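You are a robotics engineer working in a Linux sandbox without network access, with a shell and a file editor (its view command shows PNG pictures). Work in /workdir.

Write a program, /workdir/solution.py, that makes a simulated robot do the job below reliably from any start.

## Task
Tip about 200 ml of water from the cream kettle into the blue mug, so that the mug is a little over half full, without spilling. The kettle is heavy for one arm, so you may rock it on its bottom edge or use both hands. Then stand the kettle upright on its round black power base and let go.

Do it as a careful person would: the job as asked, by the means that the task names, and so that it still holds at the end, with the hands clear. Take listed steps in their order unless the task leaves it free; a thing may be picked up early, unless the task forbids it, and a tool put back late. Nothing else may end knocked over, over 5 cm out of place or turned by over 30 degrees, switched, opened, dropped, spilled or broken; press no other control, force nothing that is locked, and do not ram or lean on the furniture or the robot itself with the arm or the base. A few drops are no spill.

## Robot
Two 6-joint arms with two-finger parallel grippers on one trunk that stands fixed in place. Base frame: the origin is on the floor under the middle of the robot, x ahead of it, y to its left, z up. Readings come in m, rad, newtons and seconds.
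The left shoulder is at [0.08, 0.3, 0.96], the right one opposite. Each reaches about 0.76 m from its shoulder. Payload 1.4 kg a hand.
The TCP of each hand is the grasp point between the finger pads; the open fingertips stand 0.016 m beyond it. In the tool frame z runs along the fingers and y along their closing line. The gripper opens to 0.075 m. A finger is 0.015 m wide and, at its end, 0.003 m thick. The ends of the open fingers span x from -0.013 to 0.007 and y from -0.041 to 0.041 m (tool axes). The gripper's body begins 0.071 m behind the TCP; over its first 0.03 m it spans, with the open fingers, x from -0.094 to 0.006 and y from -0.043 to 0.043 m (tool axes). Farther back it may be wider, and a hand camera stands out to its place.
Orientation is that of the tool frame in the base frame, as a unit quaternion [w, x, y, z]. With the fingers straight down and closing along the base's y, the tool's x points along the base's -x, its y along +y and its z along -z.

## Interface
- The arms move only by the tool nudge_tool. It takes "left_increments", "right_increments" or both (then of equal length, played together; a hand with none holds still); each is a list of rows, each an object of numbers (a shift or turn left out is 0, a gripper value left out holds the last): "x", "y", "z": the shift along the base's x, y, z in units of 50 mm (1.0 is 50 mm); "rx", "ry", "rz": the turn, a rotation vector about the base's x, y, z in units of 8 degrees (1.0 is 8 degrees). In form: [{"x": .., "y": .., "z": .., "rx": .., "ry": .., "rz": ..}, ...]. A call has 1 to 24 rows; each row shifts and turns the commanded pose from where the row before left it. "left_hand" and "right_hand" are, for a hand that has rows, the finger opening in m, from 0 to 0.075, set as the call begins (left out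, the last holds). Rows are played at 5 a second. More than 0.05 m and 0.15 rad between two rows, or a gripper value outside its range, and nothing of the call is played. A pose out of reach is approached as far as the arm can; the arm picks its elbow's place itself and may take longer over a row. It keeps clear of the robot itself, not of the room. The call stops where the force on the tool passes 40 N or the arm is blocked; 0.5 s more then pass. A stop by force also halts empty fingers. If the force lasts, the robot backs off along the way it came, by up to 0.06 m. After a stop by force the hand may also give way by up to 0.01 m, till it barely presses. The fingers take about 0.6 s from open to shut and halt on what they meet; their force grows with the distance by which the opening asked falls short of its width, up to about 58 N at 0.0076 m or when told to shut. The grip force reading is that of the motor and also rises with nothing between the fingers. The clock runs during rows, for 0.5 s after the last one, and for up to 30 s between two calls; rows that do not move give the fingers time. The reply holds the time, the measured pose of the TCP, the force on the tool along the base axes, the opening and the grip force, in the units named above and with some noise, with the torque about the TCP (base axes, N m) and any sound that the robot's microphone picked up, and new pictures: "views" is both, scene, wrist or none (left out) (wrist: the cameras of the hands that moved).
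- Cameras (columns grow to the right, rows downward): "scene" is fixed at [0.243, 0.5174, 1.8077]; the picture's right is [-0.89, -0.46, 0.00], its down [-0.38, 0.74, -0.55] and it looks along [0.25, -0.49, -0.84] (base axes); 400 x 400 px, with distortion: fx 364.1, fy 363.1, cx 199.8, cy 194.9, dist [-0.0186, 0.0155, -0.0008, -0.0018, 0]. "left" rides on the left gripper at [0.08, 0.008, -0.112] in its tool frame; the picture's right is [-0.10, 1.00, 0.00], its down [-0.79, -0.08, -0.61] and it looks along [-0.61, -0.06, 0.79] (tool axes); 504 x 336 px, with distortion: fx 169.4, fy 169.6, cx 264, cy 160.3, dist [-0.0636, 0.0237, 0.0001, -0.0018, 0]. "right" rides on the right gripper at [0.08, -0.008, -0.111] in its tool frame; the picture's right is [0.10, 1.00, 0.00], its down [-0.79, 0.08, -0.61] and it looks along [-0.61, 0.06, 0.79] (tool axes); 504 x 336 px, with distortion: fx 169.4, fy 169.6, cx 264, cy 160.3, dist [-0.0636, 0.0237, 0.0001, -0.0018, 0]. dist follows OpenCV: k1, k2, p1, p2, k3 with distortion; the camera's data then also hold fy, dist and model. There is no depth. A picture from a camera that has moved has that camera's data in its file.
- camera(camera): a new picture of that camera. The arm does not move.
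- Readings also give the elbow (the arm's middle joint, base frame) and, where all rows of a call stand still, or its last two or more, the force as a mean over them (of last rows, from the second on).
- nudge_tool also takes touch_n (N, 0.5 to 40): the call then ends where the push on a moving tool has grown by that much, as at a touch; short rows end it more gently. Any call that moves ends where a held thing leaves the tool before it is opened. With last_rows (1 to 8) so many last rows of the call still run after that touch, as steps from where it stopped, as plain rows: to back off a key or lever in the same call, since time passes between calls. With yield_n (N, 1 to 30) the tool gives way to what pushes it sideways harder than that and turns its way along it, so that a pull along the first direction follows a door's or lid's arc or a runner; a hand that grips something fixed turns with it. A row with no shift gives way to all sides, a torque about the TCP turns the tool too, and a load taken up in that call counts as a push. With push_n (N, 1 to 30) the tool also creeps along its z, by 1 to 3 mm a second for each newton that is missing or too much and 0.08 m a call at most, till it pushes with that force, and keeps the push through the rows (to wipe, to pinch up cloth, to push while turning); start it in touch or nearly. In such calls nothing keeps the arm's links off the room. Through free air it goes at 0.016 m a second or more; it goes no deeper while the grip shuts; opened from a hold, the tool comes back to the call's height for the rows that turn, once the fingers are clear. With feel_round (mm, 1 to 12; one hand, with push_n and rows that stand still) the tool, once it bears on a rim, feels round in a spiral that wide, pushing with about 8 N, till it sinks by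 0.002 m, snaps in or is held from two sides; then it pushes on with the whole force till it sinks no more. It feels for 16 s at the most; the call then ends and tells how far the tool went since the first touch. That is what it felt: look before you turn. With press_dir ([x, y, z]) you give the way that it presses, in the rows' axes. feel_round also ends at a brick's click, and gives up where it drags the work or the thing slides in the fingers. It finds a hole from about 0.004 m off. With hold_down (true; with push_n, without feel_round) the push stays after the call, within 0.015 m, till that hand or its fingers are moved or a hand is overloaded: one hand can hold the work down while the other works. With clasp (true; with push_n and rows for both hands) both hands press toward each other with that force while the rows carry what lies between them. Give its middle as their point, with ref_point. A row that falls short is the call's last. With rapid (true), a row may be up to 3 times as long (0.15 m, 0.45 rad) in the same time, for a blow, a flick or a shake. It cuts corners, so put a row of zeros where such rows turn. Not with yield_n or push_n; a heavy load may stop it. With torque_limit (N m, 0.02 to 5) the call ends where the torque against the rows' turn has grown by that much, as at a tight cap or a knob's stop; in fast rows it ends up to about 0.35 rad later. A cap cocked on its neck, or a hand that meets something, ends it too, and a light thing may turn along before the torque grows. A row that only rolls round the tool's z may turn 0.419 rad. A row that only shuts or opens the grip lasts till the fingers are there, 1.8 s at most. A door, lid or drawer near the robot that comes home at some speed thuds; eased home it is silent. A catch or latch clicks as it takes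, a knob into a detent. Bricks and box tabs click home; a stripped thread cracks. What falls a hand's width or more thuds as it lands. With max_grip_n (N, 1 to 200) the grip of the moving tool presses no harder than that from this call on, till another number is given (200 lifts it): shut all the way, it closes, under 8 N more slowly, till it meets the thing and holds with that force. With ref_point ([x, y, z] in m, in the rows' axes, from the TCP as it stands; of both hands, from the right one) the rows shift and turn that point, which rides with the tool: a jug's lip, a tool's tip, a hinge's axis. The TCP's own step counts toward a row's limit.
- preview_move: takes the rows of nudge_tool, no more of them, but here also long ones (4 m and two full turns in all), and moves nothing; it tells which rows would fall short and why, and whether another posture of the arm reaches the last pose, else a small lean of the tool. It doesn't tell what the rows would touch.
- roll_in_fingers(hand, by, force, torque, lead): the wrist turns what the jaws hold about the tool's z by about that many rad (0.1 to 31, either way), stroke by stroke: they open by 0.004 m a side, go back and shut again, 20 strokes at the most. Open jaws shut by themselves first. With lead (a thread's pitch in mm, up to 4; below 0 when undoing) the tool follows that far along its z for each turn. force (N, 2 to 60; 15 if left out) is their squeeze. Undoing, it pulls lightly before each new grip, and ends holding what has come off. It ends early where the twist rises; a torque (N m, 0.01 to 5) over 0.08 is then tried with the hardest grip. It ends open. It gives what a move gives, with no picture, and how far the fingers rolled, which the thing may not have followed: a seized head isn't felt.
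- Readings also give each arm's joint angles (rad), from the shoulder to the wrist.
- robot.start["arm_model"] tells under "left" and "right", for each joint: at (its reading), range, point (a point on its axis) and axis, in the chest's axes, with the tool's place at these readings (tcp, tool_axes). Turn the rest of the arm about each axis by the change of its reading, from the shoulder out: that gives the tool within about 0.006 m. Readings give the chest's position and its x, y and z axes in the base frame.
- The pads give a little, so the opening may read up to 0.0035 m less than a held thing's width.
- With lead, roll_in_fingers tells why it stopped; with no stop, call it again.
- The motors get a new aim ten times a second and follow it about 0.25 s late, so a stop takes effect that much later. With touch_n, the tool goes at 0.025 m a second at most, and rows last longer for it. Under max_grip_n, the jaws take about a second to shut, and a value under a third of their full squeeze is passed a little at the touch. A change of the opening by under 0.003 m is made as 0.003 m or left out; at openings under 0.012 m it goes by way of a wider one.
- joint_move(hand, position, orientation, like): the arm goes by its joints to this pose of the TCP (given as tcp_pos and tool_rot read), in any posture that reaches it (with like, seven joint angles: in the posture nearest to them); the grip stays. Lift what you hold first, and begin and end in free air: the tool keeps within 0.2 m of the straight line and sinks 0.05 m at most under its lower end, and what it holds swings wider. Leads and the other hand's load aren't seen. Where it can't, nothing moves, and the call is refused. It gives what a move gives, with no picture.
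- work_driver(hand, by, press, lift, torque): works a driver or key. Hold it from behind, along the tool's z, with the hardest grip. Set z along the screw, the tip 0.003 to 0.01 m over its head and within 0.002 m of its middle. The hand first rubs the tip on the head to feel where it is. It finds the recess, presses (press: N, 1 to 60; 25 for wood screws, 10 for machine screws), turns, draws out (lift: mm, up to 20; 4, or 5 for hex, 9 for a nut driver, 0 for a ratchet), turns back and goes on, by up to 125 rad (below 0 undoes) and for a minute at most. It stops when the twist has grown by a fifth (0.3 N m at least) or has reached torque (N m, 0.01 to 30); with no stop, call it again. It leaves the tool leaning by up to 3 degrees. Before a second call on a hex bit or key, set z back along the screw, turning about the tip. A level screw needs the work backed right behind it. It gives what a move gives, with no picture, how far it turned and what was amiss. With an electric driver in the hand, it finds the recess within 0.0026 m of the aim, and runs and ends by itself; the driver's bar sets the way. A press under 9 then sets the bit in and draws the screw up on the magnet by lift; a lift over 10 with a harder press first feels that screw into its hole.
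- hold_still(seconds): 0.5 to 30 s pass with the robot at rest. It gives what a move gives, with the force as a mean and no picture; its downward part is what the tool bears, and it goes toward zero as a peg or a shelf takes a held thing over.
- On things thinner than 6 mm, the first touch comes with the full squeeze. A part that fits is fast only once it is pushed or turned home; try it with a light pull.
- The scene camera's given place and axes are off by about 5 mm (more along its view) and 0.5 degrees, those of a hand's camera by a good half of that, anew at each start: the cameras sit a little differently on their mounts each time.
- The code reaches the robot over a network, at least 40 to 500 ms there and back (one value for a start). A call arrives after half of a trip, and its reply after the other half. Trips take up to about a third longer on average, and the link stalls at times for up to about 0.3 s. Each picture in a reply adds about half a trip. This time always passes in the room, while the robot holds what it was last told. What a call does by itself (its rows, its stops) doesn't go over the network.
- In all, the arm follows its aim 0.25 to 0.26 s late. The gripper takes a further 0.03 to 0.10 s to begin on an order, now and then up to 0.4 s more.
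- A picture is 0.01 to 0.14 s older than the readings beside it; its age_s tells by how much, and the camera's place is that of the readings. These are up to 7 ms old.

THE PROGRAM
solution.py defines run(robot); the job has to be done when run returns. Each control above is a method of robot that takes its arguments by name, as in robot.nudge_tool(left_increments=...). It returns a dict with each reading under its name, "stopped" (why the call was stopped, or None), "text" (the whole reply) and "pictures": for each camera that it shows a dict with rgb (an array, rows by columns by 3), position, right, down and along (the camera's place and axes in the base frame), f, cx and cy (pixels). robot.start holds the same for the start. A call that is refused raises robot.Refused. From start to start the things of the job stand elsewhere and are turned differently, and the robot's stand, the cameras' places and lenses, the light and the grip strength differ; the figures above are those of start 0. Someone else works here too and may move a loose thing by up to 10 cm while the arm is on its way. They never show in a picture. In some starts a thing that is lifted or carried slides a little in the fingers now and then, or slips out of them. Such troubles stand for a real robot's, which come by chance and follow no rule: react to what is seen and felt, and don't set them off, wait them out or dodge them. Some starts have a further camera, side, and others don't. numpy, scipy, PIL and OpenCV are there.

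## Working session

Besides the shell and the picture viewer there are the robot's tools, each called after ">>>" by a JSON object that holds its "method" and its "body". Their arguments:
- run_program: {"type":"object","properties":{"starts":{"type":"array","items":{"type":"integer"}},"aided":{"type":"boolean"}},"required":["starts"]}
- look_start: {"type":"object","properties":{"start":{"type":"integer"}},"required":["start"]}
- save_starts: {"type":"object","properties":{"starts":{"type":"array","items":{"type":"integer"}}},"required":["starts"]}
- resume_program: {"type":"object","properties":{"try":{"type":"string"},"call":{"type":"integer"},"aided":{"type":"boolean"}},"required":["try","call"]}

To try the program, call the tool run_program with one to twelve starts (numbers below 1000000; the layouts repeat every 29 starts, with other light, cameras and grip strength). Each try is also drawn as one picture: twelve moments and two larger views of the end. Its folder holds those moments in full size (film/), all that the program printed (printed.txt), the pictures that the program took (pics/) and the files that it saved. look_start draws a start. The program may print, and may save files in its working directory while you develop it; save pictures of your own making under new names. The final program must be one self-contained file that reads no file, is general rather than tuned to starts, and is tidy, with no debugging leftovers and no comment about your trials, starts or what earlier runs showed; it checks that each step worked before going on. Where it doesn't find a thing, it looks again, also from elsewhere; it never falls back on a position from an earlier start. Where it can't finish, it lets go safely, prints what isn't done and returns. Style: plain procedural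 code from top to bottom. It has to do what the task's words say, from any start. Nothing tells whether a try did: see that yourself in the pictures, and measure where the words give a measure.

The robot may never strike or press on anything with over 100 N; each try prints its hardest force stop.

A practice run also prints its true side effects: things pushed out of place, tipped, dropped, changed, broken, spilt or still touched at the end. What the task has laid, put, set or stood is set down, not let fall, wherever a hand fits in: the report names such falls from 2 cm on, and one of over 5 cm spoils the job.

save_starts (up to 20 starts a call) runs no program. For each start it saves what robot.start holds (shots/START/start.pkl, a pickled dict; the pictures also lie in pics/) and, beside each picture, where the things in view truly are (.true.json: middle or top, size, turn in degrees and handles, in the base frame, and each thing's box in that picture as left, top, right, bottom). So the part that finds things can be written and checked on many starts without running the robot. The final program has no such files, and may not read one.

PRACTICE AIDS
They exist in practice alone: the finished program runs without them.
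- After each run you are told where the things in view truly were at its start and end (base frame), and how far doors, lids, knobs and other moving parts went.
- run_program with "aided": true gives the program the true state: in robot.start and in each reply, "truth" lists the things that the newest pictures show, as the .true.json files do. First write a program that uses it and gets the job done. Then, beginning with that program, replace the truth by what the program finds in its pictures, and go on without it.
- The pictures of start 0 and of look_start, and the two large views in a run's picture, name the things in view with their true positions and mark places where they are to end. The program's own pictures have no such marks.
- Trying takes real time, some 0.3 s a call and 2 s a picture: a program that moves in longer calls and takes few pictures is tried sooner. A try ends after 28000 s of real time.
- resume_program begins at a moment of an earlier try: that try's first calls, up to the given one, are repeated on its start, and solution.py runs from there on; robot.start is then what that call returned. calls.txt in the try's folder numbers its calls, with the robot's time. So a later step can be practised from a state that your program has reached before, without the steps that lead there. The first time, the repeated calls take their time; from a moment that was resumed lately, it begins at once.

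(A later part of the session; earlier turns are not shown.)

View /workdir/view/a.png

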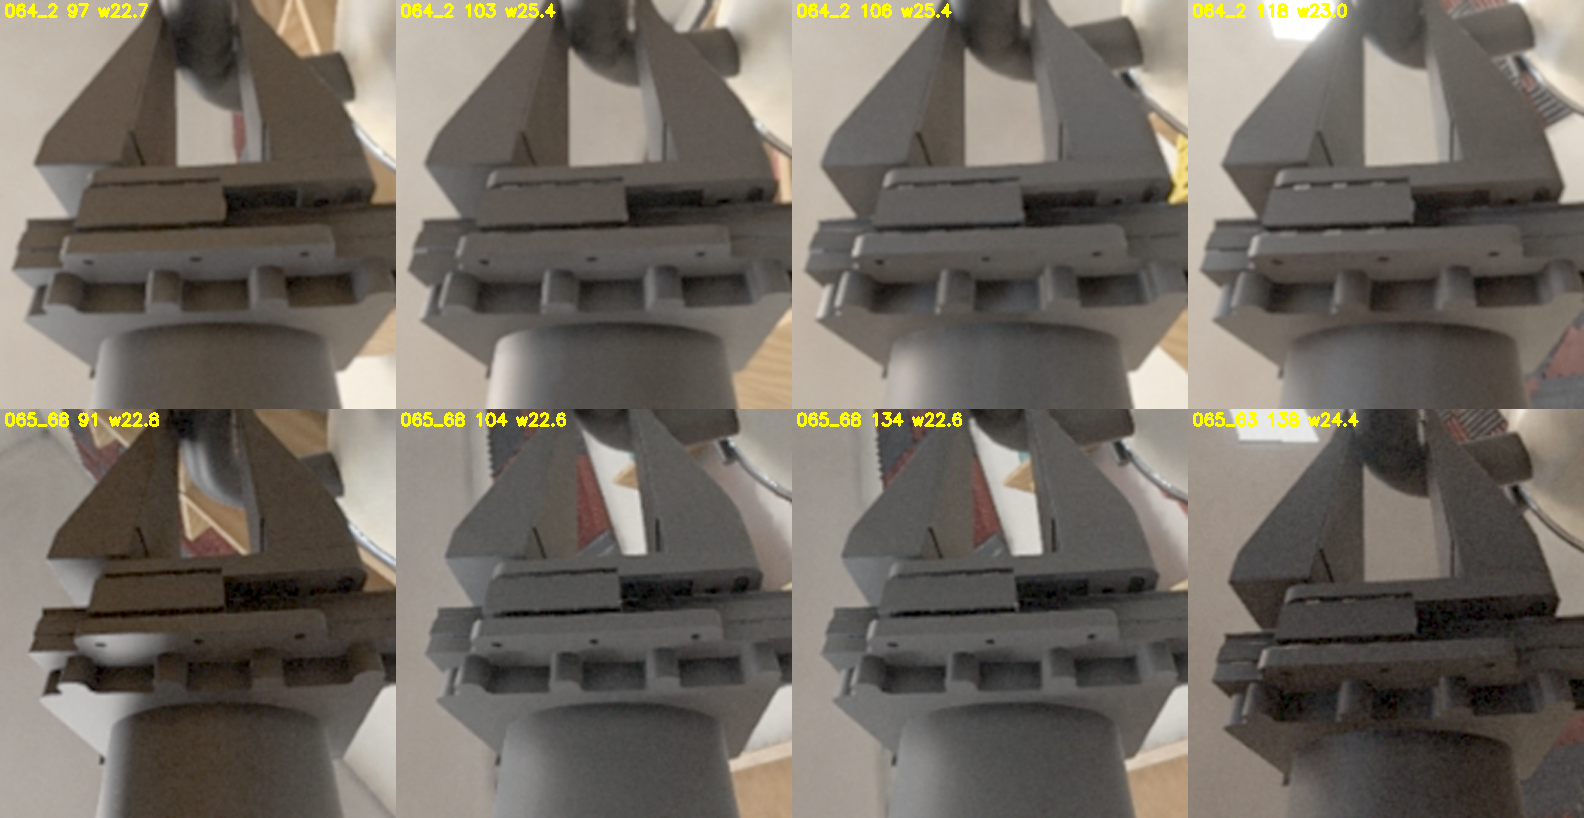

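```bash
cd /workdir; wc -l src/*.py; cat src/10_arm.py
```

```text
  227 src/10_arm.py
  406 src/20_see.py
  141 src/30_plan.py
  199 src/40_take.py
  153 src/50_carry.py
  151 src/60_pour.py
   50 src/70_run.py
   92 src/dbg.py
 1419 total
import cv2
import numpy as np
from scipy.ndimage import median_filter
from scipy.optimize import differential_evolution
from scipy.spatial.transform import Rotation

DEG = np.pi / 180
UP = np.array([0.0, 0.0, 1.0])

# The arms: joints are base turn, shoulder, elbow, wrist pitch, wrist yaw and roll.
SHOULDER = {"left": np.array([0.06, 0.3, 0.96]), "right": np.array([0.06, -0.3, 0.96])}
UPPER_ARM, FOREARM, WRIST_LINK, ELBOW_BEND = 0.264, 0.25234, 0.074, 0.24008
WRIST_TO_TCP = np.array([0.044, 0.0, 0.1663])
LEVEL_HAND = np.array([[0, 0, 1.0], [0, 1, 0], [-1, 0, 0]])
JOINT_LOW = np.array([-140, -85, 19, -86, -86, -116]) * DEG
JOINT_HIGH = np.array([140, 116, 170, 86, 86, 116]) * DEG
STIFFNESS = np.array([80, 80, 80, 10.5, 10.5, 10.5])
FRICTION = np.array([0.2, 0.7, 0.6, 0.45, 0.35, 0.35]) * DEG
DROOP = np.array([0.0, 0.3, -0.2, -0.5, 0.0, 0.0]) * DEG

# Each camera's error has twelve numbers: in the joints of its arm, then a turn and a shift on its mount.
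CAMERAS = {"left": np.arange(12), "right": 12 + np.arange(12), "scene": 24 + np.arange(12), "side": 36 + np.arange(12)}
HAND_DOUBT = np.r_[np.array([1.2, 1.8, 1.8, 3, 2.7, 3, 0.3, 0.3, 0.3]) * DEG, 0.0017, 0.0017, 0.0035]
FIXED_DOUBT = np.r_[np.zeros(6), np.full(3, 0.5 * DEG), 0.005, 0.005, 0.01]
JOINT_PLAY = 0.25 * DEG

# The newest reply, the cameras' errors and the doubt in them, what each arm was told, and what is known of the things.
state = {}


def unit(angle):
    return np.array([np.cos(angle), np.sin(angle), 0.0])


def bearing(vector):
    return np.arctan2(vector[1], vector[0])


def wrap(angle):
    return (angle + np.pi) % (2 * np.pi) - np.pi


def flat(vector):
    return np.hypot(vector[0], vector[1])


def turn(vector):
    return Rotation.from_rotvec(vector).as_matrix()


def turn_of(matrix):
    return Rotation.from_matrix(matrix).as_rotvec()


def about(axis, angle):
    c, s = np.cos(angle), np.sin(angle)
    if axis == "x":
        return np.array([[1, 0, 0], [0, c, -s], [0, s, c]])
    if axis == "y":
        return np.array([[c, 0, s], [0, 1, 0], [-s, 0, c]])
    return np.array([[c, -s, 0], [s, c, 0], [0, 0, 1]])


def hand(heading, pitch, roll=0.0):
    """Tool axes for fingers that point along heading and down by pitch; unrolled, the camera is underneath."""
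    return about("z", heading) @ about("y", pitch) @ about("x", roll) @ LEVEL_HAND


def joints_for(side, place, axes):
    """Joint angles for a tool pose, and the reach in m that is to spare there."""
    wrist = place - axes @ WRIST_TO_TCP - SHOULDER[side]
    swing = bearing(wrist)
    local = about("z", -swing) @ axes @ LEVEL_HAND.T
    yaw = np.arcsin(np.clip(local[1, 0], -1, 1))
    pitch = np.arctan2(-local[2, 0], local[0, 0])
    rest = (about("y", pitch) @ about("z", yaw)).T @ local
    out = flat(wrist) - 0.02 - WRIST_LINK * np.cos(pitch)
    up = wrist[2] + WRIST_LINK * np.sin(pitch)
    span = np.hypot(out, up)
    reached = min(span, UPPER_ARM + FOREARM - 0.0012)
    bend = np.arccos(max((reached**2 - UPPER_ARM**2 - FOREARM**2) / (2 * UPPER_ARM * FOREARM), -1))
    shoulder = np.arctan2(out, up) - np.arctan2(FOREARM * np.sin(bend), UPPER_ARM + FOREARM * np.cos(bend))
    elbow = bend + ELBOW_BEND
    angles = [swing, shoulder, elbow, pitch + np.pi / 2 - shoulder - elbow, yaw, np.arctan2(rest[2, 1], rest[1, 1])]
    return np.array(angles), UPPER_ARM + FOREARM - span


def arm_points(side, joints):
    """Shoulder, elbow, forearm's end, wrist and TCP for these joint angles, and the tool axes."""
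    swing, shoulder, elbow, wrist_pitch, yaw, roll = joints
    fore, pitch = shoulder + elbow - ELBOW_BEND, shoulder + elbow + wrist_pitch - np.pi / 2
    links = [[0.02, 0, 0], [UPPER_ARM * np.sin(shoulder), 0, UPPER_ARM * np.cos(shoulder)],
             [FOREARM * np.sin(fore), 0, FOREARM * np.cos(fore)],
             [WRIST_LINK * np.cos(pitch), 0, -WRIST_LINK * np.sin(pitch)]]
    points = np.cumsum(links, axis=0) @ about("z", swing).T + SHOULDER[side]
    axes = about("z", swing) @ about("y", pitch) @ about("z", yaw) @ about("x", roll) @ LEVEL_HAND
    return np.vstack([points, points[-1] + axes @ WRIST_TO_TCP]), axes


def pose_for(side, joints):
    points, axes = arm_points(side, joints)
    return points[-1], axes


def joint_error(side):
    return state["errors"][CAMERAS[side][:6]]


def joints_to(side, place, axes):
    """As joints_for, but as the joints will read: allows for the error last seen in their readings."""
    joints, spare = joints_for(side, place, axes)
    return joints - joint_error(side), spare


def spare_reach(side, place, axes):
    """Reach to spare at a pose; below zero it is too far, or beyond a joint's range."""
    joints, spare = joints_to(side, place, axes)
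    beyond = np.delete(np.maximum(JOINT_LOW - joints, joints - JOINT_HIGH), 2).max()
    return min(spare, -0.3 * beyond)


def give(side, joints, load):
    """How far each joint has to be told beyond its angle for the TCP to exert a load (force, then torque)."""
    place, axes = pose_for(side, joints)
    nearby = [pose_for(side, joints + 1e-5 * step) for step in np.eye(6)]
    levers = np.array([np.r_[p - place, turn_of(a @ axes.T)] for p, a in nearby]) / 1e-5
    return levers @ load / STIFFNESS


def measured(side):
    w, x, y, z = state["reply"][side + "_tool_rot"]
    return np.array(state["reply"][side + "_tcp_pos"]), Rotation.from_quat([x, y, z, w]).as_matrix()


def grip_width(side):
    return state["reply"][side + "_grip_width"]


def read_joints(side):
    return joints_for(side, *measured(side))[0]


def actual(side):
    return pose_for(side, read_joints(side) + joint_error(side))


def sent(side):
    return pose_for(side, state[side]["joints"] + joint_error(side))


def restart_from_here(side, told=None):
    """Takes the arm to be meant where it is. Unless its command is known, it hangs free and a little short of it."""
    arm, joints = state[side], read_joints(side)
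    arm.update(joints=joints, told=told or pose_for(side, joints + DROOP + FRICTION * arm["way"]))


def eased(count):
    return (1 - np.cos(np.pi * np.arange(1, count + 1) / count)) / 2


def aim_for(side, place, axes, load=None):
    """What to tell a hand next for it to come to a pose, allowing for the joints' droop and friction and for a load."""
    arm, joints = state[side], joints_to(side, place, axes)[0]
    arm["way"] = np.clip(arm["way"] + (joints - arm["joints"]) / (0.4 * DEG), -1, 1)
    arm["joints"] = joints
    extra = np.zeros(6) if load is None else give(side, joints, load)
    return pose_for(side, np.clip(joints + DROOP + extra + (FRICTION + 0.1 * np.abs(extra)) * arm["way"], JOINT_LOW, JOINT_HIGH))


def went_through(side, reply):
    state["reply"] = reply
    if reply["stopped"]:
        print(f"The {side} arm {reply['stopped'][:80]}")
        restart_from_here(side, told=measured(side))
    return not reply["stopped"]


def follow(robot, side, poses, opening=None, loads=None, **options):
    """Takes a hand through poses, a row or more for each. False if it was stopped."""
    rows = []
    for index, pose in enumerate(poses):
        (start, start_axes), (goal, goal_axes) = state[side]["told"], aim_for(side, *pose, loads and loads[index])
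        shift, spin = goal - start, turn_of(goal_axes @ start_axes.T)
        count = int(max(np.linalg.norm(shift) / 0.048, np.linalg.norm(spin) / 0.145)) + 1
        rows += [dict(zip(("x", "y", "z", "rx", "ry", "rz"), (np.r_[shift / 0.05, spin / (8 * DEG)] / count).tolist()))] * count
        state[side]["told"] = goal, goal_axes
    if opening is not None:
        options[side + "_hand"] = opening
    return all(went_through(side, robot.nudge_tool(**{side + "_increments": rows[first:first + 24]}, **options))
               for first in range(0, len(rows), 24))


def step(robot, side, pose, load):
    """A short move under load. It goes by the joints, as rows count as blocked where the arm rests far below its command."""
    place, axes = aim_for(side, *pose, load)
    try:
        reply = robot.joint_move(hand=side, position=place.tolist(), orientation=Rotation.from_matrix(axes).as_quat()[[3, 0, 1, 2]].tolist(),
                                 like=list(state["reply"][side + "_joint angles"]))
    except robot.Refused as refusal:
        DEBUG_TEXT("refused", refusal)
        return follow(robot, side, [pose], loads=[load])
    state[side]["told"] = place, axes
    return went_through(side, reply)


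def move(robot, side, place, axes=None, pace=4 * DEG, **options):
    """A move in which the joints turn together, starting and ending gently, by pace a row on average."""
    start = state[side]["joints"] + joint_error(side)
    goal = joints_for(side, place, sent(side)[1] if axes is None else axes)[0]
    path = [pose_for(side, start + (goal - start) * share) for share in eased(int(np.abs(goal - start).max() / pace) + 2)]
    return follow(robot, side, path + path[-1:], **options)


def set_fingers(robot, side, opening, force=200, rows=5):
    return follow(robot, side, [sent(side)] * rows, opening, max_grip_n=force)


def settle(robot, side, within=0.003):
    """In free air, shifts the command till the hand reads where it was sent."""
    for _ in range(3):
        (place, axes), (goal, goal_axes), (told, told_axes) = actual(side), sent(side), state[side]["told"]
        if np.linalg.norm(place - goal) < within:
            break
        state[side]["told"] = told + 0.7 * (place - goal), turn(0.5 * turn_of(axes @ goal_axes.T)) @ told_axes
        if not follow(robot, side, [sent(side)] * 3):
            return False
    return True
```

```bash
cd /workdir; cat src/20_see.py
```

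```text
# The things. A kettle's axes stand on the middle of its foot, x toward the spout; a mug's x is its handle.
BENCH, FOOT, MUG_HEIGHT = 0.86, 0.876, 0.095
HANDLE = [(-0.066, 0, 0.1783), (-0.1052, 0, 0.1783), (-0.1219, 0, 0.1598), (-0.1268, 0, 0.0692), (-0.1165, 0, 0.0467), (-0.08, 0, 0.0355)]
BEAK = [(0.0574, -0.0236, 0.196), (0.079, 0, 0.196), (0.0574, 0.0236, 0.196)]
LID, LID_FRONT = [(0.059, 0.1963), (0.0582, 0.2), (0.045, 0.2034), (0.025, 0.2057)], 0.045
LID_KNOB, BRIM = [(0.008, 0.2164), (0.0113, 0.219), (0.0113, 0.2236), (0.0085, 0.2255)], (0.0625, 0.193)
FINGER = [[(0.005, 0.0033, 0.015), (0.005, 0.0072, -0.008), (0.005, 0.0162, -0.03), (0.005, 0.0236, -0.048)],
          [(-0.0088, 0, 0.013), (-0.0198, 0, 0), (-0.0319, 0, -0.02), (-0.0463, 0, -0.04)]]

# Kinds of edges: the thing's side of it is darker, bluer, just different or less blue.
DARK, BLUE, ANY, WARM = 0, 1, 2, 3


def kettle_radius(z):
    return 0.0815 - 0.1122 * z


def ring(radius, z, count):
    angles = np.linspace(-np.pi, np.pi, count, endpoint=False)
    return np.c_[radius * np.cos(angles), radius * np.sin(angles), np.full(count, z)]


def edge(points, inside, kind, keep=True, closed=False):
    """Rows of an outline: a point, its tangent, the way to the thing's own side, and the kind of edge."""
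    along = np.roll(points, -1, 0) - np.roll(points, 1, 0) if closed else np.gradient(points, axis=0)
    inward = inside - points
    along, inward = (v / np.linalg.norm(v, axis=1, keepdims=True) for v in (along, inward))
    return np.c_[points, along, inward, np.broadcast_to(kind, len(points)), np.broadcast_to(keep, len(points))]


def path_through(corners, count):
    """Evenly spaced points on a path through corners."""
    path = np.array(corners)
    lengths = np.r_[0, np.cumsum(np.linalg.norm(np.diff(path, axis=0), axis=1))]
    return np.stack([np.interp(np.linspace(0, lengths[-1], count), lengths, c) for c in path.T], 1)


def tube_edges(path, radius, eye, kind):
    aside = np.cross(np.gradient(path, axis=0), eye - path)
    aside *= radius / np.linalg.norm(aside, axis=1, keepdims=True)
    return [edge(path + sign * aside, path, kind) for sign in (-1, 1)]


def cone_edges(low, high, eye, kind, count):
    """The two sides of a cone's silhouette, between rings given as (radius, z)."""
    slope = (high[0] - low[0]) / (high[1] - low[1])
    half = np.arccos(np.clip((low[0] + slope * (eye[2] - low[1])) / flat(eye), -1, 1))
    radii, heights = np.linspace(low, high, count).T
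    axis = heights[:, None] * UP
    return [edge(axis + radii[:, None] * unit(bearing(eye) + sign * half), axis, kind, 0 < half < np.pi) for sign in (-1, 1)]


def facing(points, eye):
    """How squarely the wall of a round body faces eye at these points."""
    return (points * (eye - points))[:, :2].sum(1) / flat(points.T) / np.linalg.norm(eye - points, axis=1)


def drop_hidden(rows, eye, radius_at, top):
    """Unmarks the rows that lie behind a round body."""
    sight = eye - rows[:, :3]
    sight /= np.linalg.norm(sight, axis=1, keepdims=True)
    probe = rows[:, None, :3] + sight[:, None] * np.linspace(0.004, 0.24, 40)[:, None]
    z = probe[..., 2]
    within = (z > 0) & (z < top) & (np.hypot(probe[..., 0], probe[..., 1]) < radius_at(z) - 0.0015)
    rows[within.any(1), 10] = 0
    return rows


def hull_edge(points, eye, kind, count):
    """The silhouette of the convex body that has these points."""
    sight = points.mean(0) - eye
    across = unit(bearing(sight) + np.pi / 2)
    seen = (points - eye) @ np.c_[across, np.cross(sight, across)] / ((points - eye) @ sight)[:, None]
    corners = points[cv2.convexHull(seen.astype(np.float32), returnPoints=False).ravel()]
    return edge(path_through(np.vstack([corners, corners[0]]), count + 1)[1:], points.mean(0), kind, closed=True)


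def kettle_outline(eye):
    """The lid, its knob, the beak, the dark foot, the water gauge, the sides and the handle, as seen from eye."""
    band, brim = ring(kettle_radius(0.016), 0.016, 64), ring(*BRIM, 48)
    heights = np.r_[np.linspace(0.034, 0.1374, 12), 0.1374, np.linspace(0.1374, 0.034, 12), 0.034]
    angles = 77.8 * DEG + np.r_[np.full(12, -0.0125), 0, np.full(12, 0.0125), 0] / kettle_radius(heights)
    gauge = np.c_[kettle_radius(heights) * np.cos(angles), kettle_radius(heights) * np.sin(angles), heights]
    lid = hull_edge(np.minimum(np.vstack([ring(*circle, 48) for circle in LID]), [LID_FRONT, 1, 1]), eye, DARK, 56)
    knob = hull_edge(np.vstack([ring(*circle, 24) for circle in LID_KNOB]) + [0.013, 0, 0], eye, DARK, 16)
    behind = knob[:, :3] + (knob[:, :3] - eye) * (knob[:, 2:3] - 0.2) / np.maximum(eye[2] - knob[:, 2:3], 1e-3)
    knob[:, 10] = flat(behind.T) > 0.064
    lid[:, 10] = eye[2] > 0.17
    body = np.vstack([lid, knob, edge(path_through(BEAK, 10), 0.196 * UP, ANY, eye[2] > 0.17),
                      edge(brim, brim - UP, ANY, (facing(brim, eye) > 0.1) & (eye[2] < 0.17), closed=True),
                      edge(band, band - UP, DARK, facing(band, eye) > 0.25, closed=True),
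                      edge(gauge, gauge.mean(0), DARK, facing(gauge, eye) > 0.25, closed=True),
                      *cone_edges((kettle_radius(0.03), 0.03), (kettle_radius(0.18), 0.18), eye, ANY, 14)])
    sight = (eye - body[:, :3]) / np.linalg.norm(eye - body[:, :3], axis=1, keepdims=True)
    offset = path_through(HANDLE, 40)[None] - body[:, None, :3]
    ahead = (offset * sight[:, None]).sum(2)
    body[((ahead > 0) & ((offset**2).sum(2) - ahead**2 < 0.015**2)).any(1), 10] = 0
    return drop_hidden(np.vstack([body, *tube_edges(path_through(HANDLE, 22), 0.0108, eye, DARK)]), eye, kettle_radius, 0.195)


def base_outline(eye):
    low, high = ring(0.0894, BENCH - FOOT, 48), ring(0.0894, 0.004, 48)
    front = facing(low, eye) > 0
    return np.vstack([edge(low, 0 * UP, DARK, front, closed=True), edge(high, 0 * UP, DARK, ~front, closed=True)])


def covered_base_outline(eye):
    return drop_hidden(base_outline(eye), eye, lambda z: kettle_radius(z) + 0.008, 0.2)


def mug_outline(eye):
    rim, foot = ring(0.0393, MUG_HEIGHT, 36), ring(0.037, 0.002, 36)
    bow = np.linspace(-1.3, 1.3, 12)
    handle = np.c_[0.039 + 0.0318 * np.cos(bow), 0 * bow, 0.053 + 0.0318 * np.sin(bow)]
    rows = np.vstack([edge(rim, MUG_HEIGHT * UP, np.where(facing(rim, eye) > 0.15, WARM, ANY), closed=True),
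                      edge(foot, 0.01 * UP, BLUE, facing(foot, eye) > 0, closed=True),
                      *cone_edges((0.037, 0.012), (0.0393, 0.085), eye, BLUE, 8), *tube_edges(handle, 0.006, eye, ANY)])
    return drop_hidden(rows, eye, lambda z: 0.038, 0.094)


def finger_outline(half):
    """Both fingers, so far from the middle, as their hand's camera sees them."""
    sides = [(path_through(corners, 20) + [0, half, 0]) * [1, sign, 1] for corners in FINGER for sign in (-1, 1)]
    return np.vstack([edge(points, points.mean(0) + UP, ANY) for points in sides])


def project(picture, points):
    """Pixels of points in the base frame."""
    offset = points - picture["position"]
    depth = np.maximum(offset @ picture["along"], 0.01)
    x, y = (np.clip(offset @ picture[way] / depth, -2, 2) for way in ("right", "down"))
    k1, k2, p1, p2, k3 = picture.get("dist", np.zeros(5))
    r2 = x * x + y * y
    grow = 1 + r2 * (k1 + r2 * (k2 + r2 * k3))
    u = x * grow + 2 * p1 * x * y + p2 * (r2 + 2 * x * x)
    v = y * grow + 2 * p2 * x * y + p1 * (r2 + 2 * y * y)
    return np.stack([picture["f"] * u + picture["cx"], picture.get("fy", picture["f"]) * v + picture["cy"]], -1)


def robot_mask(picture, camera, sides):
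    """The pixels that these arms and hands may cover."""
    mask = np.zeros(picture["rgb"].shape[:2], np.uint8)
    for side in sides:
        place, axes = measured(side)
        half = grip_width(side) / 2
        parts = [[(x, sign * y, z) for z, xs, ys in ((0.018, (-0.013, 0.007), (half, half + 0.004)),
                                                     (-0.062, (-0.09, 0.007), (half, half + 0.028))) for x in xs for y in ys] for sign in (-1, 1)]
        parts.append([(x, y, z) for x in (-0.094, 0.008) for y in (-0.05, 0.05) for z in (-0.055, -0.14)])
        for part in parts:
            corners = project(picture, place + np.array(part) @ axes.T)
            cv2.fillConvexPoly(mask, cv2.convexHull(corners.astype(np.int32)), 1)
        if side != camera:
            points = arm_points(side, joints_for(side, place, axes)[0])[0]
            for point in np.vstack([np.linspace(a, b, 8) for a, b in zip(points[:3], points[1:4])]):
                depth = (point - picture["position"]) @ picture["along"]
                if depth > 0.08:
                    cv2.circle(mask, project(picture, point).astype(int).tolist(), int(0.05 * picture["f"] / depth), 1, -1)
    return cv2.dilate(mask, np.ones((7, 7), np.uint8))


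def prepare(picture, camera, sides=SHOULDER):
    """Adds layers to a picture: brightness and warmth of colour against the light nearby, and 1 where the robot isn't in the way."""
    picture = {key: np.array(value, float) if key in ("position", "right", "down", "along") else value
               for key, value in picture.items()}
    rgb = cv2.GaussianBlur(picture["rgb"].astype(np.float32), (0, 0), 0.7)
    light = cv2.GaussianBlur(rgb.mean(2), (0, 0), 12) + 30
    shade, warmth = rgb.mean(2) / light, (rgb[..., 0] - rgb[..., 2]) / light
    picture["layers"] = np.dstack([shade, warmth, 1 - robot_mask(picture, camera, sides)]).astype(np.float32)
    picture["camera"], picture["joints"] = camera, read_joints(camera) if camera in SHOULDER else None
    return picture


def sample(layers, pixels):
    """The layers at pixels of any shape; 0 beyond the picture."""
    grid = pixels.reshape(-1, pixels.shape[-2], 2).astype(np.float32)
    values = [cv2.remap(layers, part[..., 0], part[..., 1], cv2.INTER_LINEAR) for part in np.array_split(grid, len(grid) // 30000 + 1)]
    return np.concatenate(values).reshape(*pixels.shape[:-1], -1)


def edge_strength(layers, pixels, normals, kinds, gap=1.0):
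    """How well the picture shows edges of these kinds at pixels (..., n, 2), and whether they can be seen."""
    inner, outer = sample(layers, pixels + gap * normals), sample(layers, pixels - gap * normals)
    darker, bluer = np.moveaxis(outer - inner, -1, 0)[:2]
    strength = np.choose(kinds.astype(int), [darker, bluer, np.hypot(darker, 1.5 * bluer), -bluer])
    seen = np.minimum(inner[..., 2], outer[..., 2]) > 0.99
    return np.maximum(strength, 0) * seen, seen


def true_camera(picture, errors):
    """The picture with its camera where it truly is."""
    camera, error = picture["camera"], errors[CAMERAS[picture["camera"]]]
    axes = np.c_[picture["right"], picture["down"], picture["along"]]
    position, axes = picture["position"] + axes @ error[9:], axes @ turn(error[6:9])
    if picture["joints"] is not None:
        (read, read_tool), (place, tool) = (pose_for(camera, picture["joints"] + extra) for extra in (0, error[:6]))
        position, axes = place + tool @ read_tool.T @ (position - read), tool @ read_tool.T @ axes
    return {**picture, "position": position, "right": axes[:, 0], "down": axes[:, 1], "along": axes[:, 2]}


def outline_in(picture, model, values):
    """A model's visible outline: its pixels, normals and kinds, and a function for how the pixels move with each value.

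    The values are the cameras' errors followed by those of the model."""
    eye = true_camera(picture, values)["position"]
    parts = [outline((eye - origin) @ axes) for outline, origin, axes in model(values[48:])]
    parts = [rows[rows[:, 10] > 0] for rows in parts]

    def pixels(values, nudge=None):
        points = [origin + (rows[:, :3] + (0 if nudge is None else 0.001 * rows[:, nudge:nudge + 3])) @ axes.T
                  for rows, (_, origin, axes) in zip(parts, model(values[48:]))]
        return project(true_camera(picture, values), np.vstack(points))

    def slopes():
        result = np.zeros((*here.shape, len(values)))
        for column in np.r_[CAMERAS[picture["camera"]], 48:len(values)]:
            result[..., column] = (pixels(values + 1e-4 * (np.arange(len(values)) == column)) - here) / 1e-4
        return result

    here = pixels(values)
    along, inward = pixels(values, 3) - here, pixels(values, 6) - here
    normals = along[:, ::-1] * [1, -1] / (np.linalg.norm(along, axis=1, keepdims=True) + 1e-9)
    normals *= np.sign((normals * inward).sum(1, keepdims=True))
    return here, normals, np.vstack(parts)[:, 9], slopes


def nearest_edges(picture, model, values, reach):
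    """For each point of the outline: how far off the picture's edge is, the trust in that, whether it is in sight, and its slopes."""
    here, normals, kinds, slopes = outline_in(picture, model, values)
    offsets = np.arange(-reach, reach + 0.1, 0.25)
    strength, seen = edge_strength(picture["layers"], here + offsets[:, None, None] * normals, normals, kinds)
    best = np.argmax(strength * np.exp(-(offsets[:, None] / (2.4 * reach)) ** 2), 0)
    miss, height = offsets[best], strength[best, np.arange(len(best))]
    trust = np.clip((height - 0.03) / 0.12, 0, 1) * seen.all(0) * (np.abs(miss) < reach)
    return miss, trust, seen.all(0), (slopes() * normals[..., None]).sum(1)


def refine(pictures, model, values, prior, doubt, reaches=(6, 4, 3, 2, 2)):
    """Pulls a model onto the edges in pictures, against a prior and the doubt (covariance) in it.

    Gives the values, the doubt that is left and, for each picture, the share of its edges found and the share in sight."""
    for reach in reaches:
        views = [nearest_edges(picture, model, values, reach) for picture in pictures]
        miss, trust, _, slopes = (np.concatenate(part) for part in zip(*views))
        step = np.zeros(len(values))
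        for _ in range(4):
            weight = trust / (1 + ((miss - slopes @ step) / (0.3 * reach)) ** 2) / 2.0**2
            left = np.linalg.solve(np.eye(len(values)) + doubt @ slopes.T @ (weight[:, None] * slopes), doubt)
            step = prior - values + left @ slopes.T @ (weight * (miss - slopes @ (prior - values)))
        values = values + step
    found = [(trust * np.exp(-0.5 * (miss - slopes @ step) ** 2)).sum() / max(seen.sum(), 1) for miss, trust, seen, slopes in views]
    return values, (left + left.T) / 2, np.array(found), np.array([view[2].mean() for view in views])


def best_shift(picture, model, values, span, step=2.0):
    """The shift in pixels, up to span, at which the outline fits the picture best, and how well it does there."""
    here, normals, kinds, _ = outline_in(picture, model, values)
    steps = np.arange(-span, span + 0.1, step)
    shifts = np.stack(np.meshgrid(steps, steps), -1).reshape(-1, 1, 2)
    strength, seen = edge_strength(picture["layers"], here + shifts, normals, kinds, 0.5 + step)
    scores = (np.minimum(strength, 0.3) - 0.1 * seen).sum(1)
    return shifts[np.argmax(scores), 0], scores.max()


def shifted(picture, model, values, doubt, shift):
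    """The likeliest values that move the outline by shift pixels, and the doubt that is left."""
    slopes = outline_in(picture, model, values)[3]().mean(0)
    gain = doubt @ slopes.T @ np.linalg.inv(slopes @ doubt @ slopes.T + 0.25 * np.eye(2))
    return values + gain @ shift, doubt - gain @ slopes @ doubt


def kettle_axes(spout, tilt=0.0, lean=0.0):
    return about("z", spout) @ about("x", lean) @ about("y", tilt)


def standing_kettle(values):
    """Values: the kettle's x, y and spout bearing, and the base's offset from it."""
    x, y, spout, base_x, base_y = values
    return [(kettle_outline, np.array([x, y, FOOT]), about("z", spout)),
            (covered_base_outline, np.array([x + base_x, y + base_y, FOOT]), np.eye(3))]


def resting_kettle(values):
    """Values: x and y of the middle of the kettle's foot, its spout bearing, tilt and lean, and the base's x and y."""
    axes = kettle_axes(*values[2:5])
    return [(kettle_outline, np.r_[values[:2], FOOT + kettle_radius(0) * flat(axes[:, 2])], axes),
            (covered_base_outline, np.r_[values[5:], FOOT], np.eye(3))]


def bare_base(values):
    return [(base_outline, np.r_[values[:2], FOOT], np.eye(3))]


def standing_mug(values):
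    """Values: the mug's x, y and handle bearing."""
    return [(mug_outline, np.array([values[0], values[1], BENCH]), about("z", values[2]))]


def patch(picture, places, radii, heights, angles):
    """Brightness and warmth on rings round each of many places; angles count from the camera's side. Neutral where hidden."""
    picture = true_camera(picture, state["errors"])
    toward = np.arctan2(*(picture["position"][:2] - places).T[::-1])[:, None, None] + np.array(angles)
    radii, heights = np.array(radii)[:, None], np.array(heights)[:, None]
    points = np.stack(np.broadcast_arrays(places[:, :1, None] + radii * np.cos(toward), places[:, 1:, None] + radii * np.sin(toward), heights), -1)
    values = sample(picture["layers"], project(picture, points))
    return np.where(values[..., 2] > 0.99, values[..., 0], 0.7), values[..., 1] * (values[..., 2] > 0.99)


def kettle_likeness(picture, places):
    """A light body between a dark lid and a dark foot."""
    heights, front = np.array([0.04, 0.1, 0.16]), np.linspace(-1, 1, 5)
    body = patch(picture, places, kettle_radius(heights), FOOT + heights, front)[0]
    lid = patch(picture, places, [0.02, 0.045], [FOOT + 0.2] * 2, np.arange(6) * np.pi / 3)[0]
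    foot = patch(picture, places, [0.083, 0.089], [FOOT + 0.006, FOOT - 0.005], front)[0]
    return body.mean((1, 2)) - np.maximum(lid.mean((1, 2)), foot.mean((1, 2)))


def base_likeness(picture, places):
    """A dark disc on a lighter bench."""
    around = np.arange(16) * np.pi / 8
    inside = patch(picture, places, [0.05, 0.078], [FOOT] * 2, around)[0]
    return patch(picture, places, [0.105], [BENCH], around)[0].mean((1, 2)) - inside.mean((1, 2))


def mug_likeness(picture, places):
    """A round rim with a blue side under it or a blue handle beside it."""
    around, rim = np.arange(24) * np.pi / 12, BENCH + MUG_HEIGHT
    side = patch(picture, places, [0.038] * 2, [BENCH + 0.03, BENCH + 0.07], np.linspace(-1, 1, 5))[1]
    handle = patch(picture, places, [0.052, 0.066], [rim - 0.013, rim - 0.02], around)[1]
    blue = np.clip(np.maximum(-side.mean((1, 2)), -handle.mean(1).min(1)) / 0.12, 0, 1)
    shade, warmth = patch(picture, places[blue > 0.1], [0.036, 0.043], [rim] * 2, around)
    blue[blue <= 0.1] = 0
    blue[blue > 0] *= np.minimum(np.hypot(shade[:, 0] - shade[:, 1], 1.5 * (warmth[:, 0] - warmth[:, 1])) / 0.3, 1).mean(1)
    return blue


def search(picture, model, likeness, extra=(), near=None):
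    """Looks for a thing all over the bench, or within 0.14 m of a place. Gives its values, or None."""
    places = np.stack(np.meshgrid(np.arange(0.2, 1.05, 0.004), np.arange(-0.7, 0.7, 0.004)), -1).reshape(-1, 2)
    if near is not None:
        places = places[np.linalg.norm(places - near[:2], axis=1) < 0.14]
    scores = likeness(picture, places)
    spread = np.r_[np.zeros(48), 0.02, 0.02, 0.3, extra]
    best, top = (0, None), scores.max()
    for _ in range(5):
        place, like = places[np.argmax(scores)], scores.max()
        if like <= max(0.6 * top, 0.2):
            break
        scores[np.linalg.norm(places - place, axis=1) < 0.03] = 0
        trials = [np.r_[state["errors"], place, angle, np.zeros(len(extra))] for angle in np.arange(-180, 180, 6) * DEG]
        fits = [best_shift(picture, model, values, 4, 1.0) for values in trials]
        for index in np.argsort([-score for _, score in fits])[:3]:
            values = shifted(picture, model, trials[index], np.diag(spread**2 * (np.arange(len(spread)) < 50)), fits[index][0])[0]
            values, _, (found,), (in_sight,) = refine([picture], model, values, values, np.diag(spread**2), (3, 2, 2, 2))
            merit = best_shift(picture, model, values, 0, 1.0)[1]
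            if found > 0.55 and in_sight > 0.55 and merit > best[0]:
                best = (merit, values[48:])
    return best[1]


def look(robot, camera, sides=SHOULDER):
    return prepare(robot.camera(camera=camera)["pictures"][camera], camera, sides)


def fit(pictures, model, guess, spread, span=16, tries=4, learn=True, least=0.45):
    """Fits a model in pictures, starting from several guesses, and learns their cameras' errors.

    Gives the model's values, or None if the last picture doesn't show it. Others that don't are left out."""
    prior, random, best = np.r_[state["errors"], guess], np.random.default_rng(0), None
    doubt = np.diag(np.r_[np.zeros(48), spread] ** 2)
    doubt[:48, :48] = state["doubt"] * learn
    for picture in pictures:
        if learn and picture["joints"] is not None:
            doubt[CAMERAS[picture["camera"]][:6], CAMERAS[picture["camera"]][:6]] += JOINT_PLAY**2
    for trial in range(tries):
        loose = trial % 2
        values, rest = random.multivariate_normal(prior, 0.3 * (trial > 1) * doubt, check_valid="ignore"), doubt
        for picture in pictures:
            values, rest = shifted(picture, model, values, rest, best_shift(picture, model, values, span)[0])
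        values, rest, found, in_sight = refine(pictures, model, values, prior, doubt * 4**loose, (14, 14, 9) * loose + (6, 4, 3, 2, 2))
        if best is None or found @ in_sight > best[2] @ best[3] + 0.02:
            best = values, rest, found, in_sight
        if best[2].min() > 0.75:
            break
    values, rest, found, in_sight = best
    DEBUG_FIT(pictures, model, values, prior, found, in_sight)
    shown = np.minimum(found / least, in_sight / 0.25)
    if shown[:-1].min(initial=1) < 1:
        worst = np.argmin(shown[:-1])
        return fit(pictures[:worst] + pictures[worst + 1:], model, guess, spread, span, tries, learn, least)
    if shown[-1] < 1:
        return None
    if learn:
        state["errors"], state["doubt"] = values[:48], rest[:48, :48]
    return values[48:]


def see_fingers(robot, side):
    """Learns from the fingers' place in its picture how a hand's camera sits on its mount."""
    picture = {**look(robot, side, ()), "joints": None}

    def fingers(_):
        return [(lambda eye: finger_outline(grip_width(side) / 2), *measured(side))]

    fit([picture], fingers, np.zeros(0), np.zeros(0), 8)
```

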